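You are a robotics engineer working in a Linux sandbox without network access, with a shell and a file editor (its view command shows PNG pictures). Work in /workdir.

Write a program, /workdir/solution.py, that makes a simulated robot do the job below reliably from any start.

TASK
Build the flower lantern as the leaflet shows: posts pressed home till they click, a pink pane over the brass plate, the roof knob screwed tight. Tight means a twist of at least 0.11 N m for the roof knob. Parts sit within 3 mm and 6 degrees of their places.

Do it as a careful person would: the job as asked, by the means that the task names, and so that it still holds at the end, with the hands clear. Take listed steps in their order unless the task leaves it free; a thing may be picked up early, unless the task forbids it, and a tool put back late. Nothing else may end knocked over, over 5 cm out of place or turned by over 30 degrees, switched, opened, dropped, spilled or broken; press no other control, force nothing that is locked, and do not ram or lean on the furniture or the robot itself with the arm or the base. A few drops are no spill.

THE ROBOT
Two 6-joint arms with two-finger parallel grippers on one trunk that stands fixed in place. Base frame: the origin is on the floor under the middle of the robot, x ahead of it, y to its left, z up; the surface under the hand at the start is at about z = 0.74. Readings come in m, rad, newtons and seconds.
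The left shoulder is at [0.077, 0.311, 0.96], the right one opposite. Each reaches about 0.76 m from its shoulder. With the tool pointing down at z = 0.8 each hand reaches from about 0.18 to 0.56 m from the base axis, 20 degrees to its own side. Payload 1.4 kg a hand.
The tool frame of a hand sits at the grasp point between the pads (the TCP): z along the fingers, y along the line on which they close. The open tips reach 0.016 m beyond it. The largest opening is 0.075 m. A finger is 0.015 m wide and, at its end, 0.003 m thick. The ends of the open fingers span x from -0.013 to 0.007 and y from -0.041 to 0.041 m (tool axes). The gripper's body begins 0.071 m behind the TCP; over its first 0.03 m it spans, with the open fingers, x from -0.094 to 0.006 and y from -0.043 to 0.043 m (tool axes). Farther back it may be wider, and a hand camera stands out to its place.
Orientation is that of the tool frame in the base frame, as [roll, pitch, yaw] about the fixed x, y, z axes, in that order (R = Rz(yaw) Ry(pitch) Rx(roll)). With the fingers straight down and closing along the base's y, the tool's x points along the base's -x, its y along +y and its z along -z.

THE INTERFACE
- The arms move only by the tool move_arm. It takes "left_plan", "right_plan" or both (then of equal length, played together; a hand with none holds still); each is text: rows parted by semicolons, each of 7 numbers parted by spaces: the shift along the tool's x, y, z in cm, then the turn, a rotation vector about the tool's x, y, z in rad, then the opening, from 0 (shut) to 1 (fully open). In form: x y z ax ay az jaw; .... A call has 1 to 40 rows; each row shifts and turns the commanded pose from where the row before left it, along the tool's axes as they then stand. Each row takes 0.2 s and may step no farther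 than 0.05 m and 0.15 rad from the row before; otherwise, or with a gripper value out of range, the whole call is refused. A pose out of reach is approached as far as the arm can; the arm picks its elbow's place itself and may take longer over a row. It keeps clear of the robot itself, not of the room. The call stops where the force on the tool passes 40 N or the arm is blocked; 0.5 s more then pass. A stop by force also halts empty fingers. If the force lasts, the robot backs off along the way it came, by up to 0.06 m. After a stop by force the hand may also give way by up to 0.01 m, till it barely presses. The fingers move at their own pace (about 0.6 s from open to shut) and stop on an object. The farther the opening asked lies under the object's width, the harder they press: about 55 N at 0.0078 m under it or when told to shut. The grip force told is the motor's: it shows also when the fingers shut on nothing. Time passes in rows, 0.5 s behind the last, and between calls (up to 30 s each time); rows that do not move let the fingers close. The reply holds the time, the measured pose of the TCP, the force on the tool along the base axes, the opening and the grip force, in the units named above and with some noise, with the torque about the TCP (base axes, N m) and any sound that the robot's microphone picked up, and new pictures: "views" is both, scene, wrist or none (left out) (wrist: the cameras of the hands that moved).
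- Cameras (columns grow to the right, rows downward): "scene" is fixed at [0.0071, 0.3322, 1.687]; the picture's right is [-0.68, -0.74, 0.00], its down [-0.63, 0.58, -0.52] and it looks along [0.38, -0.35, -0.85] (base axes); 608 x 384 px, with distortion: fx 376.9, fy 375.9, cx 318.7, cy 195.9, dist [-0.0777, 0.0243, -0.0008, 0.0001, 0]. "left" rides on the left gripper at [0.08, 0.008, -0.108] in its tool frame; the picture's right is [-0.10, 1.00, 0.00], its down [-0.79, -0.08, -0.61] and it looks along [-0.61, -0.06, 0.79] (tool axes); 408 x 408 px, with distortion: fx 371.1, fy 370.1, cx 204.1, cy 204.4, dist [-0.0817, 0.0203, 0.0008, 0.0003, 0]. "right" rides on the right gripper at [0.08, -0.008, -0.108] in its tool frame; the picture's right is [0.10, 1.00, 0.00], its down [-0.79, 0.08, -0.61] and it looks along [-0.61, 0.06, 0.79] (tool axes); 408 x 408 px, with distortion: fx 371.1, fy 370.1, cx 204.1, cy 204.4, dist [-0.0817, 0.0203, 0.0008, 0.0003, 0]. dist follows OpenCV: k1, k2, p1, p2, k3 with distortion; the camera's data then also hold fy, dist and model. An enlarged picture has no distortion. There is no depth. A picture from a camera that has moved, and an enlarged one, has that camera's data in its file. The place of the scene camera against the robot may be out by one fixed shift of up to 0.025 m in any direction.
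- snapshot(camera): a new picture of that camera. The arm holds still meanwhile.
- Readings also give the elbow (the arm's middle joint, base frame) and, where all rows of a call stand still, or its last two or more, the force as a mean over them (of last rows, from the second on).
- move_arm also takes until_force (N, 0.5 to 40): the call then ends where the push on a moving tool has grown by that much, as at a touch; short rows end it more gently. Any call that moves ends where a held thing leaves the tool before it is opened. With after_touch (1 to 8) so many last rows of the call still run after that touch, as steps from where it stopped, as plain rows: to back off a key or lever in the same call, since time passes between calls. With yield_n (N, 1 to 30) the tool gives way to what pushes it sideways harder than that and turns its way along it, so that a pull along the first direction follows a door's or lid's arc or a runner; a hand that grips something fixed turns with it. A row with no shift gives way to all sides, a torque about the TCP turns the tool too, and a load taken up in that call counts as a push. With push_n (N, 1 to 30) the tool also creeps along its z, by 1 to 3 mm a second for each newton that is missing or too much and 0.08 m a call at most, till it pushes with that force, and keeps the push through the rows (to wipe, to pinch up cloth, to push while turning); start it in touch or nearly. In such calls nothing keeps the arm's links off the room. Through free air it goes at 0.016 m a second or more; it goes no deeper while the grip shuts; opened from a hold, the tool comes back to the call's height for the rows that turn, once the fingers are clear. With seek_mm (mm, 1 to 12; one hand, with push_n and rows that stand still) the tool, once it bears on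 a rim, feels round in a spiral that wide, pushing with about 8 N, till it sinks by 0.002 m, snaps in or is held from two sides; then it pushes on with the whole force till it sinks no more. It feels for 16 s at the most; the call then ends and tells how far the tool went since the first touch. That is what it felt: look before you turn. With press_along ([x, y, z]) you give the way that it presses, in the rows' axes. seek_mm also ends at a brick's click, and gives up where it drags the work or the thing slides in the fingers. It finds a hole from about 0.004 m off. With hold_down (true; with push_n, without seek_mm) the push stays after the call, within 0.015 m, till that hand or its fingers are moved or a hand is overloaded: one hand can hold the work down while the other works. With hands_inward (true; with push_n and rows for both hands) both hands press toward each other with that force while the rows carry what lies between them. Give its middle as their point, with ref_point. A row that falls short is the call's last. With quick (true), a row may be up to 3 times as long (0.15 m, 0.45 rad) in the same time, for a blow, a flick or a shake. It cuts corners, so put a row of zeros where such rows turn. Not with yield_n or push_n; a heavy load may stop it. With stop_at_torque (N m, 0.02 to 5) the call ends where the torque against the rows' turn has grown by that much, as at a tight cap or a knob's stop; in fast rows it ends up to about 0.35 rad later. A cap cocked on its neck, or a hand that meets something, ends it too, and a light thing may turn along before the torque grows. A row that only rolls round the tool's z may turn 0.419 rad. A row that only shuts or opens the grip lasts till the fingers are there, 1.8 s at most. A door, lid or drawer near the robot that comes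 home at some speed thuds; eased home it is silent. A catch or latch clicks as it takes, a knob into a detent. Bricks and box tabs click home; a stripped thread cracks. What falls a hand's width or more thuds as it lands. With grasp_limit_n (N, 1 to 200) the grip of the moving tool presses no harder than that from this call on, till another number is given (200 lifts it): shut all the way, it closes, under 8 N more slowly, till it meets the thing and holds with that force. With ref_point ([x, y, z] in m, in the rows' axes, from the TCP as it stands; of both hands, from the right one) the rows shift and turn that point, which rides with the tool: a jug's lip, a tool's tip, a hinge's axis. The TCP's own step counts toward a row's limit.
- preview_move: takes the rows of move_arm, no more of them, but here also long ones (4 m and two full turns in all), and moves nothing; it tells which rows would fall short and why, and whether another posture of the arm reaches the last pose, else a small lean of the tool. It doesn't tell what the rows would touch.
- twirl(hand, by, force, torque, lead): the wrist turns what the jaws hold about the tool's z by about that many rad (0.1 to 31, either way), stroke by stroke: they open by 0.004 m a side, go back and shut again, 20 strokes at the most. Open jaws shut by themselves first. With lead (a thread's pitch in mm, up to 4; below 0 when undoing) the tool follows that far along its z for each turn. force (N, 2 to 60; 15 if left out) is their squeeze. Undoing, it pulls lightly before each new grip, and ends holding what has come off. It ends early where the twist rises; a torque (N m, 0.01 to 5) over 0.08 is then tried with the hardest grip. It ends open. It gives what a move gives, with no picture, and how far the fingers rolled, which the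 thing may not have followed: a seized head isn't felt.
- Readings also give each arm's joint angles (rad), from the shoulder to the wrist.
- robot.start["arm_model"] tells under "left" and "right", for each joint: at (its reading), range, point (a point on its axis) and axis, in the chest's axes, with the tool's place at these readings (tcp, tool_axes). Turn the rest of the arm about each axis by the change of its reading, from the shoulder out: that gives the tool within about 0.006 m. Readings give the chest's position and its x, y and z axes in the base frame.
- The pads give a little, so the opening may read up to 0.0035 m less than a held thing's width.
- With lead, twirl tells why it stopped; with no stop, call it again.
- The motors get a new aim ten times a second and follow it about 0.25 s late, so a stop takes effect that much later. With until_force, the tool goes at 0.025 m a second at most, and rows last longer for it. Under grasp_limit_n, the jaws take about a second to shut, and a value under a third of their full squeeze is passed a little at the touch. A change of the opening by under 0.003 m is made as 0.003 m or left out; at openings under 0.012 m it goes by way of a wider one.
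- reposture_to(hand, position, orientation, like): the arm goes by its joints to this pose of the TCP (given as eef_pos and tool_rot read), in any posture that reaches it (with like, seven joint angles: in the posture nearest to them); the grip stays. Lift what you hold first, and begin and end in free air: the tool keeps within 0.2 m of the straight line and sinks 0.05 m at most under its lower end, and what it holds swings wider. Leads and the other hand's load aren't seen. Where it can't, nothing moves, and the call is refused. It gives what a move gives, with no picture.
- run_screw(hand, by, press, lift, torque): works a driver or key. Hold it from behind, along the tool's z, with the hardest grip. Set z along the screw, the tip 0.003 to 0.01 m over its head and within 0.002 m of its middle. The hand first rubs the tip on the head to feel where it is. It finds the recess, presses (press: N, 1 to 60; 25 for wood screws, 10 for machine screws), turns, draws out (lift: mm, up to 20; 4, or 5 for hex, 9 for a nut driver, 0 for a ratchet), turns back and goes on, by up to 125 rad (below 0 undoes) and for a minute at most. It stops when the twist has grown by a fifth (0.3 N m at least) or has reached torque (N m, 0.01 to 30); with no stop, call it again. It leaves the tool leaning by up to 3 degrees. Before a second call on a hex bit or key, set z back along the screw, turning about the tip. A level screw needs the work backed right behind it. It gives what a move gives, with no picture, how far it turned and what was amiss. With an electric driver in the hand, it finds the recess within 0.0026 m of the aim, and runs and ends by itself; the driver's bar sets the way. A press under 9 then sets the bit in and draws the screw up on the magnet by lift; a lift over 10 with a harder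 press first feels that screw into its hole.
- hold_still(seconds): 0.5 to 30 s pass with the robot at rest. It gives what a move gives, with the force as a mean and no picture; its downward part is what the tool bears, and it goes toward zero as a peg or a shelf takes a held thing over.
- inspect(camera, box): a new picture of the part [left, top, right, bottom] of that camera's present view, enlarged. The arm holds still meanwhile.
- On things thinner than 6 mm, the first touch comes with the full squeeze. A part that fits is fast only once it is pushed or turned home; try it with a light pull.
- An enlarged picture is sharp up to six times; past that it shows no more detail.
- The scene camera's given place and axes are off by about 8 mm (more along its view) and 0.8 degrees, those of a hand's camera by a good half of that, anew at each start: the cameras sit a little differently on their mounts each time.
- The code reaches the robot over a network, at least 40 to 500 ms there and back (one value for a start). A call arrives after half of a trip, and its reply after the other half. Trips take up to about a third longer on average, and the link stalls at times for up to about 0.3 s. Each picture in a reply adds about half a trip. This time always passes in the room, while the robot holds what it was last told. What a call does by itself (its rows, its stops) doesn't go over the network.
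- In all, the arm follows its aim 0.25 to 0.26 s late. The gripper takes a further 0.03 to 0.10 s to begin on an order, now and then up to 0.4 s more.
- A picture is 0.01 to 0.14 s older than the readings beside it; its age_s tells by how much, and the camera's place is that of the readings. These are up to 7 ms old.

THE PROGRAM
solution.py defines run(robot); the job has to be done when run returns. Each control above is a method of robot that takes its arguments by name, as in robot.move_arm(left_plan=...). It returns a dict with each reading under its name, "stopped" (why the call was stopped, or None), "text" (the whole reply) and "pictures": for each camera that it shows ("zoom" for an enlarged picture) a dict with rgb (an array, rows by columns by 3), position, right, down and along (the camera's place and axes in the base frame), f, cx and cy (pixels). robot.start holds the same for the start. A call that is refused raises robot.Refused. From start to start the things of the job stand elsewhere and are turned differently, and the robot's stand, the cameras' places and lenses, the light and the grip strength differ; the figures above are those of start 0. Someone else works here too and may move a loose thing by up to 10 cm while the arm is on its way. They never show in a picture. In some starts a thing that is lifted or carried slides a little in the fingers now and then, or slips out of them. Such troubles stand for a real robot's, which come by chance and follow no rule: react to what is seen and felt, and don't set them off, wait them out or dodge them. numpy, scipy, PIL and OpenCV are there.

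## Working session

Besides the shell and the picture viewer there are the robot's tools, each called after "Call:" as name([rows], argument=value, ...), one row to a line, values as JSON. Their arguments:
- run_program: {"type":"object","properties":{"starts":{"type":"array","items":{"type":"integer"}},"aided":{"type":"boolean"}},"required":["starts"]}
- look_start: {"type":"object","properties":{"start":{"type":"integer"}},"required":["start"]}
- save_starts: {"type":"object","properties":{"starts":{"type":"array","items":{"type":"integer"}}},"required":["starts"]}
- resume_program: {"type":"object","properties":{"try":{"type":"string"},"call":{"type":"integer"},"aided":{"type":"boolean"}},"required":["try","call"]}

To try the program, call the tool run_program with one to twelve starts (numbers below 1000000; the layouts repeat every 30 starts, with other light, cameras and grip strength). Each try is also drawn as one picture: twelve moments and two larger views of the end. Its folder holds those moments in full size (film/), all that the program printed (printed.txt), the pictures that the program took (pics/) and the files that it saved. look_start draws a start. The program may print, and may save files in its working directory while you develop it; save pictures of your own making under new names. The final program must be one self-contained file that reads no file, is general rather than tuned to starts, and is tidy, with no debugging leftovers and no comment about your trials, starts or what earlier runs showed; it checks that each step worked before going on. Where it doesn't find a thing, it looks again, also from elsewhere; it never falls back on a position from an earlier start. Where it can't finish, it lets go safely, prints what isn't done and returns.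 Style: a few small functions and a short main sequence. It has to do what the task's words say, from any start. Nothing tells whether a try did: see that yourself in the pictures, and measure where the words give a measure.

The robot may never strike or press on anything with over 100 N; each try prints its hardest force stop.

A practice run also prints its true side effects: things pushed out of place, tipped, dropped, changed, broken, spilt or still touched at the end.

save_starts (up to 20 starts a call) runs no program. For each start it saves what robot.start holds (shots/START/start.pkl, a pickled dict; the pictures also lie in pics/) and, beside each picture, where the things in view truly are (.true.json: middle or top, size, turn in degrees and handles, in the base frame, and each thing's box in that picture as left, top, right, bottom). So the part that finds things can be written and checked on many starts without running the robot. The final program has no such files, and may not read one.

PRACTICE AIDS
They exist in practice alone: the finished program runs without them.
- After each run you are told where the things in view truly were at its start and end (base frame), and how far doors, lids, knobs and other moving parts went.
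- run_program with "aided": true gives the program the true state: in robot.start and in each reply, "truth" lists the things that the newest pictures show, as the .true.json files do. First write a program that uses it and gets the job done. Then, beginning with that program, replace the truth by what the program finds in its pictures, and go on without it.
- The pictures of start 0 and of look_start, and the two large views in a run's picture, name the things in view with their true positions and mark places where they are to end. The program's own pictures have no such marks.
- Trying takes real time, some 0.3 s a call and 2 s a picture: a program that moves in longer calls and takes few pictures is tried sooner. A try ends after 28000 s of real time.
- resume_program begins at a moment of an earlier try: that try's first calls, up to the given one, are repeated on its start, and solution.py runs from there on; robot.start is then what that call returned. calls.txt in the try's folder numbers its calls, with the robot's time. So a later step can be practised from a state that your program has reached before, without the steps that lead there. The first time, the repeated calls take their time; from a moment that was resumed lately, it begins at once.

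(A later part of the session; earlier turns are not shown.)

```bash
cd /workdir/runs; cat 021*/log.txt | grep -v '^left_\|^right_\|^chest' | cut -c1-250
```

```text
  n0029 run r board 246/247  0.7,-1.3,-0.3,0.3,0.3,0.0
push 2 0.8 0.9,0.2,-0.9 | -0.6,-0.5,-1.5 | 0.0,0.0,-0.2 0.4,-0.4,0.4
push 2 1.6 -0.0,0.3,-1.8 | 0.0,-0.4,-3.3 | -1.4,-1.2,-3.8 -1.1,-0.3,1.7
push 2 3 -1.2,-0.3,-9.3 | 0.3,-0.2,-7.7 | -1.0,-0.6,-8.6 -3.9,-2.5,1.1
push 4 0.8 -0.5,-0.1,-3.4 | -0.5,-0.1,-2.9 | -0.0,-0.4,-3.9 -0.6,0.2,1.8
push 4 1.6 -0.5,-0.3,-7.9 | -0.0,0.2,-8.0 | -0.3,-0.3,-8.2 -0.9,-0.5,1.4
push 8 0.8 -0.4,0.4,-7.8 | -0.0,-0.4,-8.4 | -0.5,-0.5,-8.8 1.2,0.6,1.8
push 8 1.6 -0.3,-0.2,-18.7 | -0.4,-0.2,-18.9 | -0.4,-0.2,-18.9 0.0,0.4,2.9
push 4 1.6 yield -1.5,-0.0,-9.0 | -0.6,-0.6,-8.6 | -0.8,0.1,-8.1 -1.5,-0.8,0.6
plain 0.005 0.1,-0.2,-2.0 | -0.3,0.2,-1.3 | 0.0,-0.3,-2.0 | 0.0,-0.2,-1.9 | -0.1,-0.6,-2.0 | 0.3,-0.3,-3.3 | -0.5,-0.2,-2.2 | 0.1,0.1,-2.8 0.1,-0.5,2.1
plain 0.001 -1.6,-0.2,-3.0 | 0.6,-1.0,-3.1 | -0.8,-0.8,-2.8 | 0.3,0.0,-2.8 | -0.5,0.1,-3.0 | 0.7,0.1,-2.5 | -1.2,-0.3,-2.9 | -0.4,0.9,-2.8 0.2,-0.8,1.5
plain 0.0004 -0.9,-0.9,-3.4 | -0.9,0.5,-2.9 | -0.8,-0.1,-3.6 | -1.4,-1.2,-3.4 | -0.3,-0.9,-3.4 | 0.2,0.7,-3.6 | -1.1,0.0,-3.4 | 0.2,0.0,-4.0 -3.5,-2.3,0.2
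    c160 move_arm {'until_force': 6} stopped in row 6 (right hand): the force on the tool changed by as much as was asked; the commanded pose now lies on the row's line, as far along as the tool got
until -0.9,-0.5,-3.1 | 0.3,-1.3,-3.3 | -0.4,0.5,-2.6 | -0.9,0.0,-3.9 | -0.4,-0.6,-2.9 | -0.8,-0.6,-3.6 | -0.7,0.1,-2.5 | 0.4,-0.2,-3.8 -2.3,-0.9,1.4
yield 0.1,-0.4,-2.5 | 0.1,-0.1,-2.0 | 0.0,-0.3,-2.3 | -0.4,0.2,-2.7 | -0.8,-0.6,-2.3 | 0.0,-0.2,-2.6 | -1.4,0.0,-2.9 | -0.7,0.1,-3.2 -1.2,-1.0,1.1
  n0187 run r board 121/126  0.8,0.3,-0.4,0.0,0.1,-0.2
touch 2 3.8,0.1 0.2,-0.3,7.4
   later 0.1 0.4,-0.1,6.4
touch 2 2.6,0.4 -3.5,-1.7,4.8
   later 0.4 -3.1,-1.8,6.1
touch 4 1.8,0.3 0.8,-0.1,6.7
   later 0.3 1.2,1.1,7.9
touch 8 2.2,-0.2 -3.3,-1.5,10.9
   later -0.2 -3.1,-1.5,10.2
  n0200 run r board 114/116  -0.2,-1.1,-0.9,0.1,-0.0,0.1
0.7
time_s: 327.6
right joints allow a turn about the tool's z of: [1.92, -2.269]
    c203 move_arm {'until_force': 3} stopped in row 3 (right hand): the force on the tool changed by as much as was asked; the commanded pose now lies on the row's line, as far along as the tool got
until 3 True 1.3,1.5 -2.9,-1.1,1.3
    c205 move_arm {'until_force': 5} stopped in row 7 (right hand): the force on the tool changed by as much as was asked; the commanded pose now lies on the row's line, as far along as the tool got
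until 5 True 3.5,1.1 0.1,-0.2,0.9
    c207 move_arm {'until_force': 8} stopped in row 8 (right hand): the force on the tool changed by as much as was asked; the commanded pose now lies on the row's line, as far along as the tool got
until 8 True 5.5,1.1 2.3,0.9,0.6
```

```bash
cd /workdir; ls; wc -l src/*.py dev/*.py | tail -70; cat src/a_geom.py src/b_shape.py src/c_kit.py
```

```text
dev
pics
runs
shots
solution.py
src
start0
v
    87 src/a_geom.py
   110 src/b_shape.py
   150 src/c_kit.py
   172 src/d_vision.py
    66 src/e_grid.py
   109 src/f_chain.py
   111 src/g_arm.py
    88 src/h_parts.py
    88 src/i_world.py
   177 src/k_plan.py
   183 src/m_handle.py
     5 dev/build.py
     7 dev/calls.py
    51 dev/common.py
   111 dev/dbg.py
     4 dev/ed.py
    43 dev/fake.py
    44 dev/kin.py
    23 dev/lay.py
    27 dev/lib0.py
    57 dev/models0.py
    13 dev/mont.py
    12 dev/plot.py
    24 dev/t1.py
    27 dev/t10.py
    17 dev/t11.py
    17 dev/t12.py
    61 dev/t13.py
    14 dev/t14.py
    20 dev/t15.py
    13 dev/t16.py
     8 dev/t17.py
    13 dev/t18.py
    14 dev/t19.py
    22 dev/t2.py
     3 dev/t20.py
    20 dev/t3.py
    15 dev/t4.py
    22 dev/t5.py
    12 dev/t6.py
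    26 dev/t7.py
    23 dev/t8.py
    27 dev/t9.py
    10 dev/tr.py
    17 dev/x1.py
    24 dev/x2.py
    24 dev/x3.py
     9 dev/x4.py
    10 dev/x5.py
    33 dev/x6.py
     8 dev/x7.py
    25 dev/x8.py
  2296 total
import math
from contextlib import suppress
from functools import cache

import cv2
import numpy as np
from scipy.linalg import block_diag
from scipy.ndimage import gaussian_filter1d
from scipy.optimize import linprog
from scipy.spatial import ConvexHull
from scipy.spatial.transform import Rotation

MM, DEG, GAMMA = 0.001, np.pi / 180, 2.2
EX, EY, EZ = np.eye(3)


class Trouble(Exception):
    """A step did not work."""


class NoWay(Trouble):
    """No arm can make a move."""


class Lost(Trouble):
    """A part is not where it was thought to be."""


# ---------------------------------------------------------------- geometry

def turn(vector):
    return cv2.Rodrigues(np.array(vector, float))[0]


def turn_vector(R):
    return Rotation.from_matrix(R[:3, :3]).as_rotvec()


def pose(position=(0, 0, 0), R=np.eye(3)):
    T = np.eye(4)
    T[:3, :3], T[:3, 3] = R, position
    return T


def upright(x, y, z=0.0, yaw=0.0):
    return pose([x, y, z], turn(yaw * EZ))


def inv(T):
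    return pose(-T[:3, :3].T @ T[:3, 3], T[:3, :3].T)


def apply(T, points):
    return np.asarray(points, float) @ T[:3, :3].T + T[:3, 3]


def moved(T, shift):
    return pose(T[:3, 3] + shift, T[:3, :3])


def nudge(step):
    """The pose of a small step: three shifts, then a rotation vector."""
    return pose(step[:3], turn(step[3:]))


def step_of(T):
    return np.r_[T[:3, 3], turn_vector(T)]


def unit(v):
    return v / np.maximum(np.linalg.norm(v, axis=-1, keepdims=True), 1e-12)


def spread(shift_mm, turn_deg):
    return np.r_[np.broadcast_to(shift_mm, 3) * MM, np.broadcast_to(turn_deg, 3) * DEG]


def yaw_of(T):
    return np.arctan2(T[1, 0] - T[0, 1], T[0, 0] + T[1, 1])


def lean_of(T):
    return np.arccos(np.clip(T[2, 2], -1, 1))


def wrap(angle, period):
    return (angle + period / 2) % period - period / 2


# ---------------------------------------------------------------- shapes of the things

CREASE, OUTLINE, CORNER, RULING = range(4)
SQUARE = np.array([[1.0, 1], [-1, 1], [-1, -1], [1, -1]])
ROUND = np.array([[np.cos(a), np.sin(a)] for a in np.arange(24) * np.pi / 12])


class Shape:
    """Short pieces of a thing's edges, and convex blocks that hide what is behind them. Built in mm."""

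    def __init__(self):
        self.rows, self.blocks = [], []

    def line(self, a, b, face1=EZ, face2=EZ, kind=CREASE, piece=6):
        a, b = np.array(a, float), np.array(b, float)
        n = max(1, round(np.linalg.norm(b - a) / piece))
        for i in range(n):
            middle = a + (b - a) * (i + 0.5) / n
            self.rows.append(np.r_[middle * MM, (b - a) / (2 * n) * MM, face1, face2, kind])

    def surface(self, outline, profile, at=(0, 0), piece=6):
        """Sweeps a profile of (half width, height) round an outline; the material is on the profile's left."""
        rings = [np.c_[outline * width + at, np.full(len(outline), z)] for width, z in profile]
        faces = [unit(np.cross(np.roll(a + b, -1, 0) - a - b, b - a)) for a, b in zip(rings, rings[1:])]
        for i in range(len(outline)):
            for k, face in enumerate(faces):
                if abs(face[i, 2]) < 0.99:
                    kind = CREASE if len(outline) == 4 else OUTLINE
                    self.line(rings[k][i], rings[k + 1][i], face[i - 1], face[i], kind, piece)
            j = (i + 1) % len(outline)
            for k in range(1, len(faces)):
                one, two = faces[k - 1][i], faces[k][i]
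                bulges = one @ (rings[k + 1][i] - rings[k][i]) < 0
                kind = OUTLINE if one @ two > 0.87 else CREASE if bulges else CORNER
                self.line(rings[k][i], rings[k][j], one, two, kind, piece)

    def block(self, outline, low, high, at=(0, 0)):
        outline = outline[::3] if len(outline) > 12 else outline
        a, b = (np.c_[outline * width + at, np.full(len(outline), z)] * MM for width, z in (low, high))
        normals = np.r_[unit(np.cross(np.roll(a + b, -1, 0) - a - b, b - a)), [-EZ, EZ]]
        self.blocks.append((normals, (normals * np.r_[a, a[:1], b[:1]]).sum(1)))

    def solid(self, outline, profile, at=(0, 0), piece=6):
        self.surface(outline, [(0, profile[0][1])] + profile + [(0, profile[-1][1])], at, piece)
        for low, high in zip(profile, profile[1:]):
            if high[1] > low[1]:
                self.block(outline, low, high, at)

    def hole(self, outline, width, z, at=(0, 0), piece=6, face=EZ):
        ring = np.c_[outline * width + at, np.full(len(outline), z)]
        for a, b in zip(ring, np.roll(ring, -1, 0)):
            self.line(a, b, face, face, piece=piece)

    def hull(self, points):
        planes = np.unique(ConvexHull(np.array(points) * MM).equations.round(6), axis=0)
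        self.blocks.append((planes[:, :3], -planes[:, 3]))

    def done(self):
        rows = np.array(self.rows).reshape(-1, 13)
        self.middle, self.half, self.face1, self.face2 = (rows[:, i:i + 3] for i in (0, 3, 6, 9))
        self.kind = rows[:, 12].astype(int)
        self.normals = np.concatenate([np.zeros((0, 3))] + [normals for normals, _ in self.blocks])
        self.offsets = np.concatenate([[]] + [offsets for _, offsets in self.blocks])
        self.firsts = np.cumsum([0] + [len(offsets) for _, offsets in self.blocks])[:-1]
        self.radius = np.linalg.norm(self.middle, axis=1).max() if len(rows) else np.inf
        return self


class Thing:
    """A shape at a pose, given in the board's frame or in that of its holder."""

    def __init__(self, shape, local, holder=None, name=""):
        self.shape, self.local, self.holder, self.name = shape, local, holder, name

    @property
    def T(self):
        return self.holder.T @ self.local if self.holder else self.local

    def chain(self):
        return [self] + (self.holder.chain() if self.holder else [])


def hidden(eye, points, things, shrink=0.4 * MM):
    """Which of the points lie behind a block of one of the things, seen from the eye."""
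    covered = np.zeros(len(points), bool)
    for thing in things:
        shape, back = thing.shape, inv(thing.T)
        if not shape.blocks:
            continue
        origin = apply(back, eye)
        slope = (apply(back, points) - origin) @ shape.normals.T + 1e-12
        crossing = (shape.offsets - shrink - shape.normals @ origin) / slope
        enter = np.maximum.reduceat(np.where(slope < 0, crossing, 0), shape.firsts, axis=1)
        leave = np.minimum.reduceat(np.where(slope > 0, crossing, 1), shape.firsts, axis=1)
        covered |= (np.maximum(enter, 0) < np.minimum(leave, 1)).any(1)
    return covered


def clearance(points, radii, things, enough=0.03):
    """The least room between balls round the points and the blocks of the things."""
    room, middle = enough, points.mean(0)
    extent = (np.linalg.norm(points - middle, axis=1) + radii).max()
    for thing in things:
        shape, T = thing.shape, thing.T
        if math.dist(middle, T[:3, 3]) < extent + shape.radius + room:
            gaps = apply(inv(T), points) @ shape.normals.T - shape.offsets
            room = min(room, (np.maximum.reduceat(gaps, shape.firsts, axis=1).min(1) - radii).min())
    return room


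# The board's frame has its origin on the mat, midway between the two racks, x away from the robot.
GRID, GRID_START = 20 * MM, np.array([-185.15, -360.15]) * MM
MAT_MIDDLE, MAT_HALF, MAT_THICK = np.array([-45, 0]) * MM, np.array([150, 380]) * MM, 8 * MM
DECK, PITCH = 24 * MM, 45 * MM


def board_shape():
    s = Shape()
    for i in range(15):
        for j in range(37):
            corner = np.r_[GRID_START / MM + [20 * i, 20 * j], 0.1]
            for way in [EX] * (i < 14) + [EY] * (j < 36):
                s.line(corner + 3 * way, corner + 17 * way, kind=RULING, piece=20)
    s.solid(SQUARE * MAT_HALF / MM, [(1, -8), (1, 0)], MAT_MIDDLE / MM, piece=15)
    s.solid(SQUARE * [20, 112], [(1, 0), (1, 14)], (60, 240), piece=9)
    s.solid(SQUARE * [48, 108], [(1, 0), (1, 17.7)], (43.2, -240.2), piece=9)
    return s.done()


def base_shape():
    s = Shape()
    s.solid(SQUARE, [(65.8, 0), (65.8, 24)])
    for corner in SQUARE * PITCH / MM:
        s.hole(SQUARE, 10.75, 24, corner, piece=4)
    s.surface(ROUND, [(40, 24), (28.1, 24), (28.1, 30), (22.7, 30), (22.7, 24)], piece=9)
    s.block(ROUND, (28.1, 24), (28.1, 30))
    return s.done()


def cup_shape():
    s = Shape()
    s.solid(ROUND, [(20, 0), (22, 2), (22, 20)], piece=9)
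    s.hole(ROUND, 20.2, 20)
    return s.done()


def candle_shape():
    s = Shape()
    s.solid(ROUND, [(16.5, 0), (18, 1.5), (18, 44)], piece=9)
    s.solid(ROUND[::3], [(2.2, 45), (3.8, 51), (1.2, 61)], piece=9)
    return s.done()


def post_shape():
    s = Shape()
    for quarter in range(4):
        R = turn(quarter * np.pi / 2 * EZ)
        top = np.array([[9.9, -9.9, 110], [9.9, -2.5, 110], [6, -2.5, 110], [6, 2.5, 110], [9.9, 2.5, 110],
                        [9.9, 9.9, 110]]) @ R.T
        for a, b in zip(top, top[1:]):
            s.line(a, b, piece=4)
        for corner, face, low in ((top[1], EX, 14), (top[4], EX, 14), (top[5], EY, 0)):
            s.line([*corner[:2], low], corner, R @ EX, R @ face, piece=8)
        s.line(top[0] * [1, 1, 0], top[5] * [1, 1, 0], R @ EX, -EZ, piece=4)
    s.block(SQUARE, (9.9, 0), (9.9, 110))
    s.solid(ROUND[::2], [(4, 110), (4, 116.2), (2.3, 118)])
    return s.done()


def pane_shape():
    s = Shape()
    s.solid(SQUARE * [38, 1.5], [(1, 0), (1, 98)])
    return s.done()


def frame_shape():
    s = Shape()
    s.surface(SQUARE, [(32, 0), (60.8, 0), (60.8, 11), (32, 11), (32, 0), (60.8, 0)])
    for corner in SQUARE * PITCH / MM:
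        s.hole(ROUND[::2], 5.2, 11, corner)
    for half, middle in (([14.4, 60.8], [46.4, 0]), ([60.8, 14.4], [0, 46.4])):
        for side in (-1, 1):
            s.block(SQUARE * half, (1, 0), (1, 11), side * np.array(middle))
    return s.done()


def roof_shape():
    s = Shape()
    s.solid(SQUARE, [(31, 0), (31, 7)], piece=15)
    s.solid(SQUARE, [(65.8, 7), (65.8, 11), (19, 40.5)])
    s.solid(ROUND, [(14.6, 40.5), (14.6, 60.5)])
    s.solid(ROUND[::2], [(3.8, 60.5), (3.8, 68.3), (2.5, 70)])
    return s.done()


def knob_shape():
    s = Shape()
    s.solid(ROUND, [(9, 0), (9, 9), (14, 13), (14, 23), (10, 25.7), (5, 27.5)])
    s.hole(ROUND[::2], 3.5, 0, face=-EZ)
    return s.done()


def room_shape():
    """The table, and a leaning wall where the leaflet stands."""
    s = Shape()
    s.block(SQUARE, (2000, -100), (2000, -8))
    s.hull([[x, y, z] for x, z in ((172, -8), (245, 265), (400, -8), (400, 265)) for y in (-450, 450)])
    return s.done()


def stand_shape():
    """The top of the robot's own stand, in the robot's frame."""
    s = Shape()
    s.block(SQUARE * [150, 450], (1, 600), (1, 852), (-10, 0))
    return s.done()


# Along a finger: height in the tool's z, the x of its sloping edge, and its thickness.
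FINGER = np.array([(16, -8, 3), (-11, -31, 7.5), (-36, -54, 18), (-60, -94, 30)])


def finger_outline():
    """The open fingers' outline as their own camera sees it, in the tool's frame."""
    s, toward = Shape(), unit(EX - EZ)
    for side in (-1, 1):
        corners = np.array([[7, 55.4, -36], [7, 44.9, -10.7], [7, 40.2, 16], [7, 37.5, 16], [-6.8, 37.75, 16],
                            [-43.3, 39.5, -26]]) * [1, side, 1]
        for a, b in zip(corners, corners[1:]):
            s.line(a, b, toward, toward, piece=3.5)
    return s.done()


def hand_shape(opening):
    """The hand as blocks that hide things, a little larger than it is."""
    s = Shape()
    for side in (-1, 1):
        for levels in zip(FINGER, FINGER[1:]):
            s.hull([[x, side * (opening / MM / 2 + y), z + 1.5] for z, back, thick in levels
                    for x in (8.5, back - 2) for y in (-1, thick + 2)])
    s.block(SQUARE * [54, 57], (1, -101), (1, -58), (-44, 0))
    s.block(SQUARE, (34, -260), (34, -101), (-44, 0))
    return s.done()


def hand_balls():
    """Balls that cover the shut hand: x, y, z, radius, and the side to which the ball goes as the hand opens."""
    balls = []
    for z in np.r_[16:-12:-4, -12:-61:-8]:
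        back, thick = (np.interp(-z, -FINGER[:, 0], FINGER[:, i]) for i in (1, 2))
        balls += [[x, side * y, z, 0, side] for x in np.linspace(7, back, int((7 - back) / 7) + 2)
                  for y in (0, thick) for side in (-1, 1)]
    balls += [[x, y, z, 17, 0] for x in np.linspace(-84, -4, 6) for y in np.linspace(-42, 42, 6) for z in (-75, -95)]
    balls += [[-44, 0, z, 38, 0] for z in range(-125, -226, -25)]
    balls += [[x, 0, -116, 12, 0] for x in range(0, 71, 14)] + [[87, 0, -117, 26, 0]]
    return np.array(balls) * [MM, MM, MM, MM, 1]


HAND_BALLS = hand_balls()
```

```bash
cd /workdir; cat src/d_vision.py src/e_grid.py
```

```text
# ---------------------------------------------------------------- fitting shapes to pictures

class View(Thing):
    """A picture and the pose of its camera."""

    def __init__(self, picture, local, holder=None):
        super().__init__(None, local, holder)
        self.rgb = np.asarray(picture["rgb"], np.float32)
        self.light = self.rgb ** GAMMA
        self.focal = np.array([picture["f"], picture.get("fy", picture["f"])])
        self.centre = np.array([picture["cx"], picture["cy"]])
        self.dist = np.array(picture.get("dist", np.zeros(5)), float)
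        self.size = np.array(self.rgb.shape[1::-1])

    def pixels(self, local):
        xy = np.clip(local[..., :2] / np.maximum(local[..., 2:], 1e-3), -1.5, 1.5)
        x, y = xy[..., 0], xy[..., 1]
        k1, k2, p1, p2 = self.dist[:4]
        r2 = x * x + y * y
        radial = 1 + r2 * (k1 + r2 * k2)
        bent = [x * radial + 2 * p1 * x * y + p2 * (r2 + 2 * x * x), y * radial + 2 * p2 * x * y + p1 * (r2 + 2 * y * y)]
        return np.stack(bent, -1) * self.focal + self.centre

    def project(self, points):
        return self.pixels(apply(inv(self.T), points))

    def rays(self, pixels):
        """Directions of the pixels in the camera's axes."""
        plain = (np.asarray(pixels, float).reshape(-1, 1, 2) - self.centre) / self.focal
        xy = cv2.undistortPoints(plain, np.eye(3), self.dist).reshape(-1, 2)
        return np.c_[xy, np.ones(len(xy))]

    def inside(self, pixels, margin=3):
        return np.all((pixels > margin) & (pixels < self.size - 1 - margin), -1)

    def colours(self, pixels, image=None):
        grid = pixels.reshape(-1, pixels.shape[-2], 2).astype(np.float32)
        values = cv2.remap(self.rgb if image is None else image, grid, None, cv2.INTER_LINEAR,
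                           borderMode=cv2.BORDER_REPLICATE)
        return values.reshape(pixels.shape[:-1] + values.shape[2:])

    def clear(self, hands):
        """A picture that is 1 where the hands leave the view free."""
        columns, rows = np.meshgrid(*(np.arange(2, size, 4) for size in self.size))
        reach = apply(self.T, 0.16 * self.rays(np.dstack([columns, rows])))
        free = ~hidden(self.T[:3, 3], reach, hands).reshape(rows.shape)
        return cv2.resize(free.astype(np.float32), tuple(self.size))

    def visible(self, thing, others):
        """Indices of the thing's edge pieces that this camera should see."""
        shape, T, eye = thing.shape, thing.T, self.T[:3, 3]
        toward = unit(apply(inv(T), eye) - shape.middle)
        a, b = (toward * shape.face1).sum(1), (toward * shape.face2).sum(1)
        facing = np.select([shape.kind == OUTLINE, shape.kind == CORNER],
                           [a * b < 0, np.minimum(a, b) > 0.05], np.maximum(a, b) > 0)
        points = apply(T, shape.middle)
        ahead = (points - eye) @ self.T[:3, 2] > 0.03
        index = np.flatnonzero(facing & ahead & self.inside(self.project(points)))
        for end in (-0.7, 0.7):
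            if len(index):
                index = index[~hidden(eye, apply(T, shape.middle[index] + end * shape.half[index]), others)]
        return index


class Edges:
    """The edges that a picture shows near the places where a thing's edge pieces are expected."""

    def __init__(self, view, thing, others, radius):
        index = view.visible(thing, others)
        shape = thing.shape
        a, b = (view.project(apply(thing.T, shape.middle[index] + s * shape.half[index])) for s in (-1, 1))
        long_enough = np.linalg.norm(b - a, axis=1) > 1.5
        self.view, self.thing, self.radius, self.index = view, thing, radius, index[long_enough]
        self.points, half = shape.middle[self.index], (b - a)[long_enough] / 2
        self.ruling = shape.kind[self.index] == RULING
        self.normal = unit(half[:, ::-1] * [-1, 1])
        self.origin = view.project(apply(thing.T, self.points))
        self.weight = np.minimum(1, np.linalg.norm(half, axis=1) / 3)
        self.miss = np.full(len(self.index), np.inf)
        if len(self.index):
            self.search(half, radius)

    def search(self, half, radius):
        across = np.arange(-radius - 3, radius + 3.1, 0.5)
        along = np.linspace(-0.7, 0.7, 5)
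        grid = (self.origin[:, None, None] + along[:, None, None] * half[:, None, None]
                + across[:, None] * self.normal[:, None, None])
        profile = self.view.colours(grid, self.view.light).mean(1)
        level = GAMMA * (gaussian_filter1d(profile.mean(2), 4, axis=1) + 25 ** GAMMA)
        step = np.linalg.norm(gaussian_filter1d(profile, 1.3, axis=1, order=1), axis=2)
        ridge = -5 * gaussian_filter1d(profile.mean(2), 2.2, axis=1, order=2)
        response = np.where(self.ruling[:, None], ridge, step)
        left, top, right = response[:, :-2], response[:, 1:-1], response[:, 2:]
        peak = (top > left) & (top >= right) & (np.abs(across[1:-1]) <= radius)
        strength = np.where(peak, top / level[:, 1:-1], 0)
        place = across[1:-1] + 0.25 * (right - left) / np.maximum(2 * top - left - right, 1e-6)
        best = np.argsort(-strength, 1)[:, :4]
        self.places = np.take_along_axis(place, best, 1)
        self.sure = np.clip((np.take_along_axis(strength, best, 1) - 0.015) / 0.05, 0, 1)

    def equations(self, scale):
        """Rows, misses and weights of the pieces for a small motion of the thing in the board's frame."""
        view, world = self.view, apply(self.thing.T, self.points)
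        local = apply(inv(view.T), world)
        offset = ((view.pixels(local) - self.origin) * self.normal).sum(1)
        misses = self.places - offset[:, None]
        votes = self.sure / (1 + (misses / scale) ** 2) ** 2
        pick = np.arange(len(votes)), votes.argmax(1)
        self.miss = np.where(self.sure[pick] > 0.1, misses[pick], np.inf)
        gain = self.normal * view.focal / local[:, 2:]
        push = np.c_[gain, -(gain * local[:, :2]).sum(1) / local[:, 2]] @ view.T[:3, :3].T
        return np.c_[push, np.cross(world, push)], misses[pick], votes[pick] * self.weight


class Fit:
    """Adjusts poses till things lie on the pictures' edges.

    `free` maps each thing or camera that may move to how far it may be off: six deviations or their covariance.
    """

    def __init__(self, free, others=()):
        self.nodes, self.others, self.edges = list(free), others, []
        self.expected = [node.local.copy() for node in free]
        self.prior = block_diag(*(np.linalg.inv(doubt) if doubt.ndim > 1 else np.diag(doubt ** -2)
                                  for doubt in free.values()))

    def refine(self, views, things, radii, anchors=()):
        """Looks for the things' edges within each radius in turn; the anchors are in their places already."""
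        others = list(dict.fromkeys([*things, *anchors, *self.others]))
        for radius in radii:
            found = [Edges(view, thing, others, min(radius, 3) if thing in anchors else radius)
                     for view in views for thing in [*things, *anchors]]
            self.edges = [edges for edges in found if len(edges.index)]
            for narrowing in np.geomspace(0.7, 0.2, 5):
                self.improve(narrowing)
        return self

    def undo(self):
        for node, local in zip(self.nodes, self.expected):
            node.local = local

    def improve(self, narrowing):
        astray = np.concatenate([step_of(inv(local) @ node.local) for node, local in zip(self.nodes, self.expected)])
        H, g = self.prior, -self.prior @ astray
        for edges in self.edges:
            scale = max(0.7, narrowing * edges.radius)
            rows, misses, weights = edges.equations(scale)
            J = np.zeros((len(rows), len(g)))
            for i, node in enumerate(self.nodes):
                sign = (node in edges.thing.chain()) - (node in edges.view.chain())
                R, p = node.T[:3, :3], node.T[:3, 3]
                J[:, 6 * i:6 * i + 6] = sign * np.c_[rows[:, :3] @ R, (rows[:, 3:] - np.cross(p, rows[:, :3])) @ R]
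            weights = weights / max(1.0, scale) ** 2
            H, g = H + J.T @ (weights[:, None] * J), g + J.T @ (weights * misses)
        self.covariance = np.linalg.inv(H)
        for node, step in zip(self.nodes, (self.covariance @ g).reshape(-1, 6)):
            node.local = node.local @ nudge(step)

    def doubt(self, node):
        i = 6 * self.nodes.index(node)
        return self.covariance[i:i + 6, i:i + 6]

    def support(self, *things):
        """How many of the things' pieces lie on an edge, and how many were looked for."""
        hits = [np.abs(edges.miss) < 1 for edges in self.edges if edges.thing in things]
        return sum(int(hit.sum()) for hit in hits), sum(len(hit) for hit in hits)

    def share(self, *things):
        hits, sought = self.support(*things)
        return hits / (sought + 3)


def ruled_lines(view, others):
    """Pixels on the mat's thin pale lines, and the way that the line runs at each."""
    grey = np.log(view.rgb.mean(2) + 20)
    thin = cv2.morphologyEx(cv2.GaussianBlur(grey, (0, 0), 0.7), cv2.MORPH_TOPHAT, np.ones((7, 7)))
    ground = cv2.medianBlur(view.rgb.astype(np.uint8), 9).astype(np.float32)
    dull = (np.ptp(ground, axis=2) < 0.25 * ground.max(2)) & (ground.max(2) > 30) & (ground.max(2) < 200)
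    gx, gy = (cv2.Sobel(thin, cv2.CV_32F, *order) for order in ((1, 0), (0, 1)))
    xx, yy, xy = (cv2.GaussianBlur(a, (0, 0), 2) for a in (gx * gx, gy * gy, gx * gy))
    straight = np.hypot(xx - yy, 2 * xy) > 0.6 * (xx + yy)
    rows, columns = np.nonzero((thin > 0.08) & dull & straight & (view.clear(others) > 0.5))
    across = 0.5 * np.arctan2(2 * xy, xx - yy)[rows, columns]
    return np.c_[columns, rows], np.c_[-np.sin(across), np.cos(across)]


def on_level(T, rays, height=0.0):
    """Where the rays of a camera at pose T meet a level plane."""
    rays = rays @ T[:3, :3].T
    return T[:3, 3] + rays * (T[2, 3] - height) / np.maximum(-rays[:, 2:], 0.05)


def pose_over_grid(view, others):
    """The camera's pose from the mat's lines alone, up to whole squares: first from a small patch, then from all."""
    pixels, ways = ruled_lines(view, others)
    if len(pixels) < 400:
        return None
    T, rays = view.T, view.rays(pixels)
    points = on_level(T, rays)
    axis = np.abs(on_level(T, view.rays(pixels + ways)) - points)[:, :2].argmin(1)
    pick, distance = (np.arange(len(axis)), axis), np.linalg.norm(points - np.median(points, 0), axis=1)
    waves = np.exp(2j * np.pi * (points[pick] - GRID_START[axis]) / GRID - (distance / 0.05) ** 2)
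    T = moved(T, [*(-np.angle(waves[axis == i].sum()) / (2 * np.pi) * GRID for i in (0, 1)), 0])
    for radius in np.geomspace(0.04, 0.4, 16):
        points = on_level(T, rays)
        reach, miss = points - T[:3, 3], wrap(GRID_START[axis] - points[pick], GRID)
        normal = np.eye(3)[axis] - np.outer(reach[pick] / reach[:, 2], EZ)
        J = np.c_[normal, np.cross(reach, normal)]
        weight = np.exp(-(distance / radius) ** 2) / (1 + (miss / 0.003) ** 2) ** 2 / 0.005 ** 2
        step = np.linalg.solve(J.T @ (weight[:, None] * J) + np.diag(spread([30, 30, 8], 2) ** -2), J.T @ (weight * miss))
        T = pose(T[:3, 3] + step[:3], turn(step[3:]) @ T[:3, :3])
    return T


def edge_field(view):
    """Per pixel, how surely an edge passes, as a vector at twice its normal's angle. The mat's lines are left out."""
    image = cv2.GaussianBlur(np.log(cv2.morphologyEx(view.rgb, cv2.MORPH_OPEN, np.ones((4, 4))) + 25), (0, 0), 0.8)
    gx, gy = (cv2.Sobel(image, cv2.CV_32F, *order, scale=1 / 8) for order in ((1, 0), (0, 1)))
    xx, yy, xy = (cv2.GaussianBlur(a.sum(2), (0, 0), 1.5) for a in (gx * gx, gy * gy, gx * gy))
    return np.dstack([xx - yy, 2 * xy]) / (xx + yy + 0.002)[..., None]


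def edge_scores(view, shape, T, shifts, others, most=400):
    """For the shape at pose T plus each shift: its pieces' summed agreement with the picture, and their number."""
    field, index = edge_field(view), np.flatnonzero(shape.kind != RULING)
    index = index[::1 + len(index) // most]
    points = apply(T, shape.middle[index]) + shifts[:, None]
    toward = view.T[:3, 3] - points
    a, b = ((toward * (face[index] @ T[:3, :3].T)).sum(2) for face in (shape.face1, shape.face2))
    facing = np.select([shape.kind[index] == OUTLINE, shape.kind[index] == CORNER],
                       [a * b < 0, np.minimum(a, b) > 0], np.maximum(a, b) > 0)
    pixels = view.project(points)
    way = unit(view.project(points + shape.half[index] @ T[:3, :3].T) - pixels)
    counted = facing * view.inside(pixels) * view.colours(pixels, view.clear(others))
    doubled = np.dstack([way[..., 1] ** 2 - way[..., 0] ** 2, -2 * way[..., 0] * way[..., 1]])
    return (counted * (view.colours(pixels, field) * doubled).sum(2)).sum(1), counted.sum(1)
```

```bash
cd /workdir; cat src/f_chain.py src/g_arm.py
```

```text
# ---------------------------------------------------------------- the arms

JOINTS, OPEN = [0, 1, 3, 4, 5, 6], 0.075


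def hand_pose(position, yaw, tilt):
    """Fingers down, then tilted forward about the closing line, then turned about the vertical."""
    return pose(position, turn(yaw * EZ) @ turn(-tilt * EY) @ np.diag([-1.0, 1, -1]))


class Chain:
    """The joints of one arm, in the robot's frame."""

    def __init__(self, start, side):
        model = start["arm_model"][side]
        chest = pose(start["chest position"], Rotation.from_matrix(np.transpose(start["chest axes"])).as_matrix())
        self.zero, self.range = np.array(model["at"])[JOINTS], np.array(model["range"])[JOINTS]
        self.points = apply(chest, np.array(model["point"])[JOINTS])
        self.axes = unit(np.array(model["axis"])[JOINTS] @ chest[:3, :3].T)
        self.tool = chest @ pose(model["tcp"], Rotation.from_matrix(np.transpose(model["tool_axes"])).as_matrix())
        self.usable = self.range + [0.05, -0.05]
        self.usable[2, 0] = 0.48

    def forward(self, angles):
        """The tool's pose, and a point on each joint's axis with that axis."""
        R, shift, points, axes = np.eye(3), np.zeros(3), np.empty((6, 3)), np.empty((6, 3))
        for i, angle in enumerate(angles - self.zero):
            points[i], axes[i] = R @ self.points[i] + shift, R @ self.axes[i]
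            R = R @ turn(self.axes[i] * angle)
            shift = points[i] - R @ self.points[i]
        return pose(shift, R) @ self.tool, points, axes

    def solve(self, goal, errors=0):
        """Joint angles, well inside their ranges, for a pose of the tool, and how far they fall short of it."""
        toward = goal[:2, 3] - 0.17 * goal[:2, 2] - 0.04 * goal[:2, 0] - self.points[0, :2]
        angles = np.array([np.arctan2(toward[1], toward[0]) * self.axes[0, 2], 0.6, 1.4, 0.8, 1.57, 0])
        for _ in range(25):
            T, points, axes = self.forward(angles + errors)
            miss = np.r_[goal[:3, 3] - T[:3, 3], 0.2 * cv2.Rodrigues(goal[:3, :3] @ T[:3, :3].T)[0].ravel()]
            if np.linalg.norm(miss) < 0.3 * MM:
                break
            J = np.c_[np.cross(axes, T[:3, 3] - points), 0.2 * axes].T
            step = J.T @ np.linalg.solve(J @ J.T + 2e-5 * np.eye(6), miss)
            before, angles = angles, np.clip(angles + step * min(1, 0.7 / np.abs(step).max()), *self.usable.T)
            if np.abs(angles - before).max() < 2e-4:
                break
        return angles, np.linalg.norm(miss)


class Calibration:
    """A Kalman filter for where the tool truly is on the board, given the motors' readings.

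    Its state: the joints' zero errors (6), their play (6), the sag of three joints under the arm's weight (3),
    an offset of the tool (6) and an offset of the board (6).
    """
    PLAY = np.array([0.12, 0.08, 0.08, 0.15, 0.25, 0.25]) * DEG

    def __init__(self, chain, board):
        self.chain, self.board, self.state = chain, board, np.zeros(27)
        self.P = np.diag(np.r_[np.array([0.6, 0.8, 0.8, 2, 2, 3.5]) * DEG, self.PLAY, [1 * DEG] * 3,
                               spread(1.5, 0.5), spread([150, 250, 10], [0.2, 0.2, 3])] ** 2)

    def errors(self, angles, state):
        """How far the joints truly stand from their readings."""
        T, points, axes = self.chain.forward(angles)
        weights = np.array([points[1] + points[2], points[2] + points[3], points[4] + T[:3, 3]]) / 2
        load = [np.cross(weights[i:] - points[i + 1], -EZ).sum(0) @ axes[i + 1] for i in range(3)]
        return state[:6] + state[6:12] + np.r_[0, 1.3 * state[12:15] * load, 0, 0]

    def predict(self, angles, reading, state=None):
        state = self.state if state is None else state
        true, read = (self.chain.forward(a)[0] for a in (angles + self.errors(angles, state), angles))
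        return nudge(state[21:]) @ self.board @ true @ inv(read) @ reading @ nudge(state[15:21])

    @property
    def robot_on_board(self):
        return nudge(self.state[21:]) @ self.board

    def slopes(self, angles, reading):
        back = inv(self.predict(angles, reading))
        return np.array([step_of(back @ self.predict(angles, reading, self.state + 1e-5 * one))
                         for one in np.eye(27)]).T / 1e-5

    def covariance(self, angles, reading):
        H = self.slopes(angles, reading)
        return H @ self.P @ H.T + np.diag(spread(0.15, 0.04) ** 2)

    def adopt_board(self, other):
        self.state[21:] = other.state[21:]
        self.P[21:, 21:] = other.P[21:, 21:] + np.diag(spread(2, 0.2) ** 2)

    def travelled(self, change):
        kept = np.ones(27)
        kept[6:12] = np.exp(-np.abs(change) / (1.0 * DEG) - 0.05)
        self.state, self.P = self.state * kept, self.P * np.outer(kept, kept)
        self.P[6:12, 6:12] += np.diag(self.PLAY ** 2 * (1 - kept[6:12] ** 2))

    def learn(self, angles, reading, seen, doubt):
        """Takes over a pose of the tool, with its covariance, that was fitted with this filter's as the prior."""
        before = self.state
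        for _ in range(2):
            H = self.slopes(angles, reading)
            gain = self.P @ H.T @ np.linalg.inv(H @ self.P @ H.T + np.diag(spread(0.15, 0.04) ** 2))
            miss = step_of(inv(self.predict(angles, reading)) @ seen)
            self.state = before + gain @ (miss + H @ (self.state - before))
        kept = np.eye(27) - gain @ H
        self.P = kept @ self.P @ kept.T + gain @ (doubt + np.diag(spread(0.15, 0.04) ** 2)) @ gain.T


def camera_pose(picture):
    axes = np.c_[picture["right"], picture["down"], picture["along"]]
    return pose(picture["position"], Rotation.from_matrix(axes).as_matrix())


class Arm(Thing):
    """One arm. As a thing it is the hand, at its best known pose on the board."""

    def __init__(self, robot, side):
        super().__init__(None, np.eye(4), name=side)
        self.robot, self.side, self.sign = robot, side, 1 if side == "left" else -1
        self.joints = Chain(robot.start, side)
        self.calibration = Calibration(self.joints, upright(-0.47, 0, -0.748))
        self.angles, self.jaw, self.held = np.array(robot.start[side + "_joint angles"])[JOINTS], OPEN, None
        self.home, self.located = hand_pose([0.25, self.sign * 0.42, 0.99], 0, 0), False
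        self.read(robot.start)
        self.mount = inv(self.reading) @ camera_pose(robot.start["pictures"][side])

    def read(self, reply):
        side, angles = self.side, np.array(reply[self.side + "_joint angles"])[JOINTS]
        self.calibration.travelled(angles - self.angles)
        self.reply, self.angles = reply, angles
        self.reading = pose(reply[side + "_eef_pos"], Rotation.from_euler("xyz", reply[side + "_tool_rot"]).as_matrix())
        self.force, self.opening = np.array(reply[side + "_wrist_force"]), reply[side + "_opening"]
        self.shape = hand_shape(self.opening)
        self.local = self.calibration.predict(self.angles, self.reading)
        self.errors = self.calibration.errors(self.angles, self.calibration.state)

    def posture(self, T):
        """The joints' readings for a pose of the hand on the board, and how far the arm falls short of it."""
        return self.joints.solve(inv(self.calibration.robot_on_board) @ T, self.errors)

    @property
    def shoulder(self):
        return apply(self.calibration.robot_on_board, self.joints.points[0])

    def reading_for(self, T):
        """What the motors have to read for the hand to be truly at that pose."""
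        reading = self.reading @ inv(self.local) @ T
        return reading @ inv(self.calibration.predict(self.posture(T)[0], reading)) @ T

    def rows(self, start, end, stride=0.03, swing=0.11):
        shift, rotation = end[:3, 3] - start[:3, 3], turn_vector(inv(start) @ end)
        n = int(np.ceil(max(np.linalg.norm(shift) / stride, np.linalg.norm(rotation) / swing, 1e-3)))
        return [np.r_[100 * shift / n @ start[:3, :3] @ turn(rotation * i / n), rotation / n, self.jaw / OPEN]
                for i in range(n)]

    def still(self, count=1):
        return [np.r_[np.zeros(6), self.jaw / OPEN]] * count

    def send(self, rows, **options):
        """Plays the rows; returns why they were stopped, if they were."""
        for first in range(0, len(rows), 40):
            plan = "; ".join(" ".join(f"{value:.5f}" for value in row) for row in rows[first:first + 40])
            self.read(self.robot.move_arm(**{self.side + "_plan": plan}, **options))
            if self.held and self.jaw == 0 and self.dropped():
                raise Lost(f"the {self.held.name} slipped out of the fingers")
            if self.reply["stopped"]:
                break
        return self.reply["stopped"]

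    def dropped(self):
        return "left the tool" in (self.reply["stopped"] or "") or self.opening < self.held.width - 8 * MM

    def go_by_readings(self, *readings, stride=0.03, **options):
        legs = zip((self.reading, *readings), readings)
        return self.send([row for leg in legs for row in self.rows(*leg, stride)] + self.still(), **options)

    def go(self, *goals, **options):
        return self.go_by_readings(*map(self.reading_for, goals), **options)

    def steer(self, goal, points=np.zeros((1, 3)), within=0.4 * MM):
        """Small corrections till the readings put the hand at the goal, as judged at points that ride with it."""
        for slack in np.linspace(1, 2, 9):
            off = apply(self.T, points) - apply(goal, points)
            miss = step_of(inv(self.T) @ goal)
            if (np.abs(off) < slack * within * np.array([1, 1, 2.5])).all() and np.linalg.norm(miss[3:]) < slack * DEG:
                return
            self.go_by_readings(self.reading @ nudge(0.7 * miss))

    def grip(self, opening, **options):
        self.jaw = min(opening, OPEN)
        return self.send(self.still(), **options)

    def view(self):
        return View(self.robot.snapshot(camera=self.side)["pictures"][self.side], self.mount, self)

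    def close_views(self, view, points, half=68):
        """Enlarged pictures round those of the points that the view shows."""
        pixels = view.project(points)
        middles = np.clip(pixels[view.inside(pixels, 0)], half, view.size - half).astype(int)
        boxes = [[int(edge) for edge in (*(middle - half), *(middle + half))] for middle in middles]
        return [View(self.robot.inspect(camera=self.side, box=box)["pictures"]["zoom"], self.mount, self) for box in boxes]

    def doubt(self):
        return self.calibration.covariance(self.angles, self.reading)

    def learn(self, fit):
        self.calibration.learn(self.angles, self.reading, self.local, fit.doubt(self))

    def fit_mount(self, view):
        """Finds how the camera sits on the hand from the outline of the open fingers; tells whether it did."""
        picture = dict(rgb=np.clip(view.rgb, 30, 80), f=view.focal[0], fy=view.focal[1], cx=view.centre[0],
                       cy=view.centre[1], dist=view.dist)
        plain, fingers = View(picture, self.mount), Thing(finger_outline(), np.eye(4))
        fit = Fit({plain: spread(4, 0.4)}).refine([plain], [fingers], (32, 12, 4, 2))
        if fit.share(fingers) > 0.7:
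            self.mount = view.local = plain.local
        return fit.share(fingers) > 0.7
```

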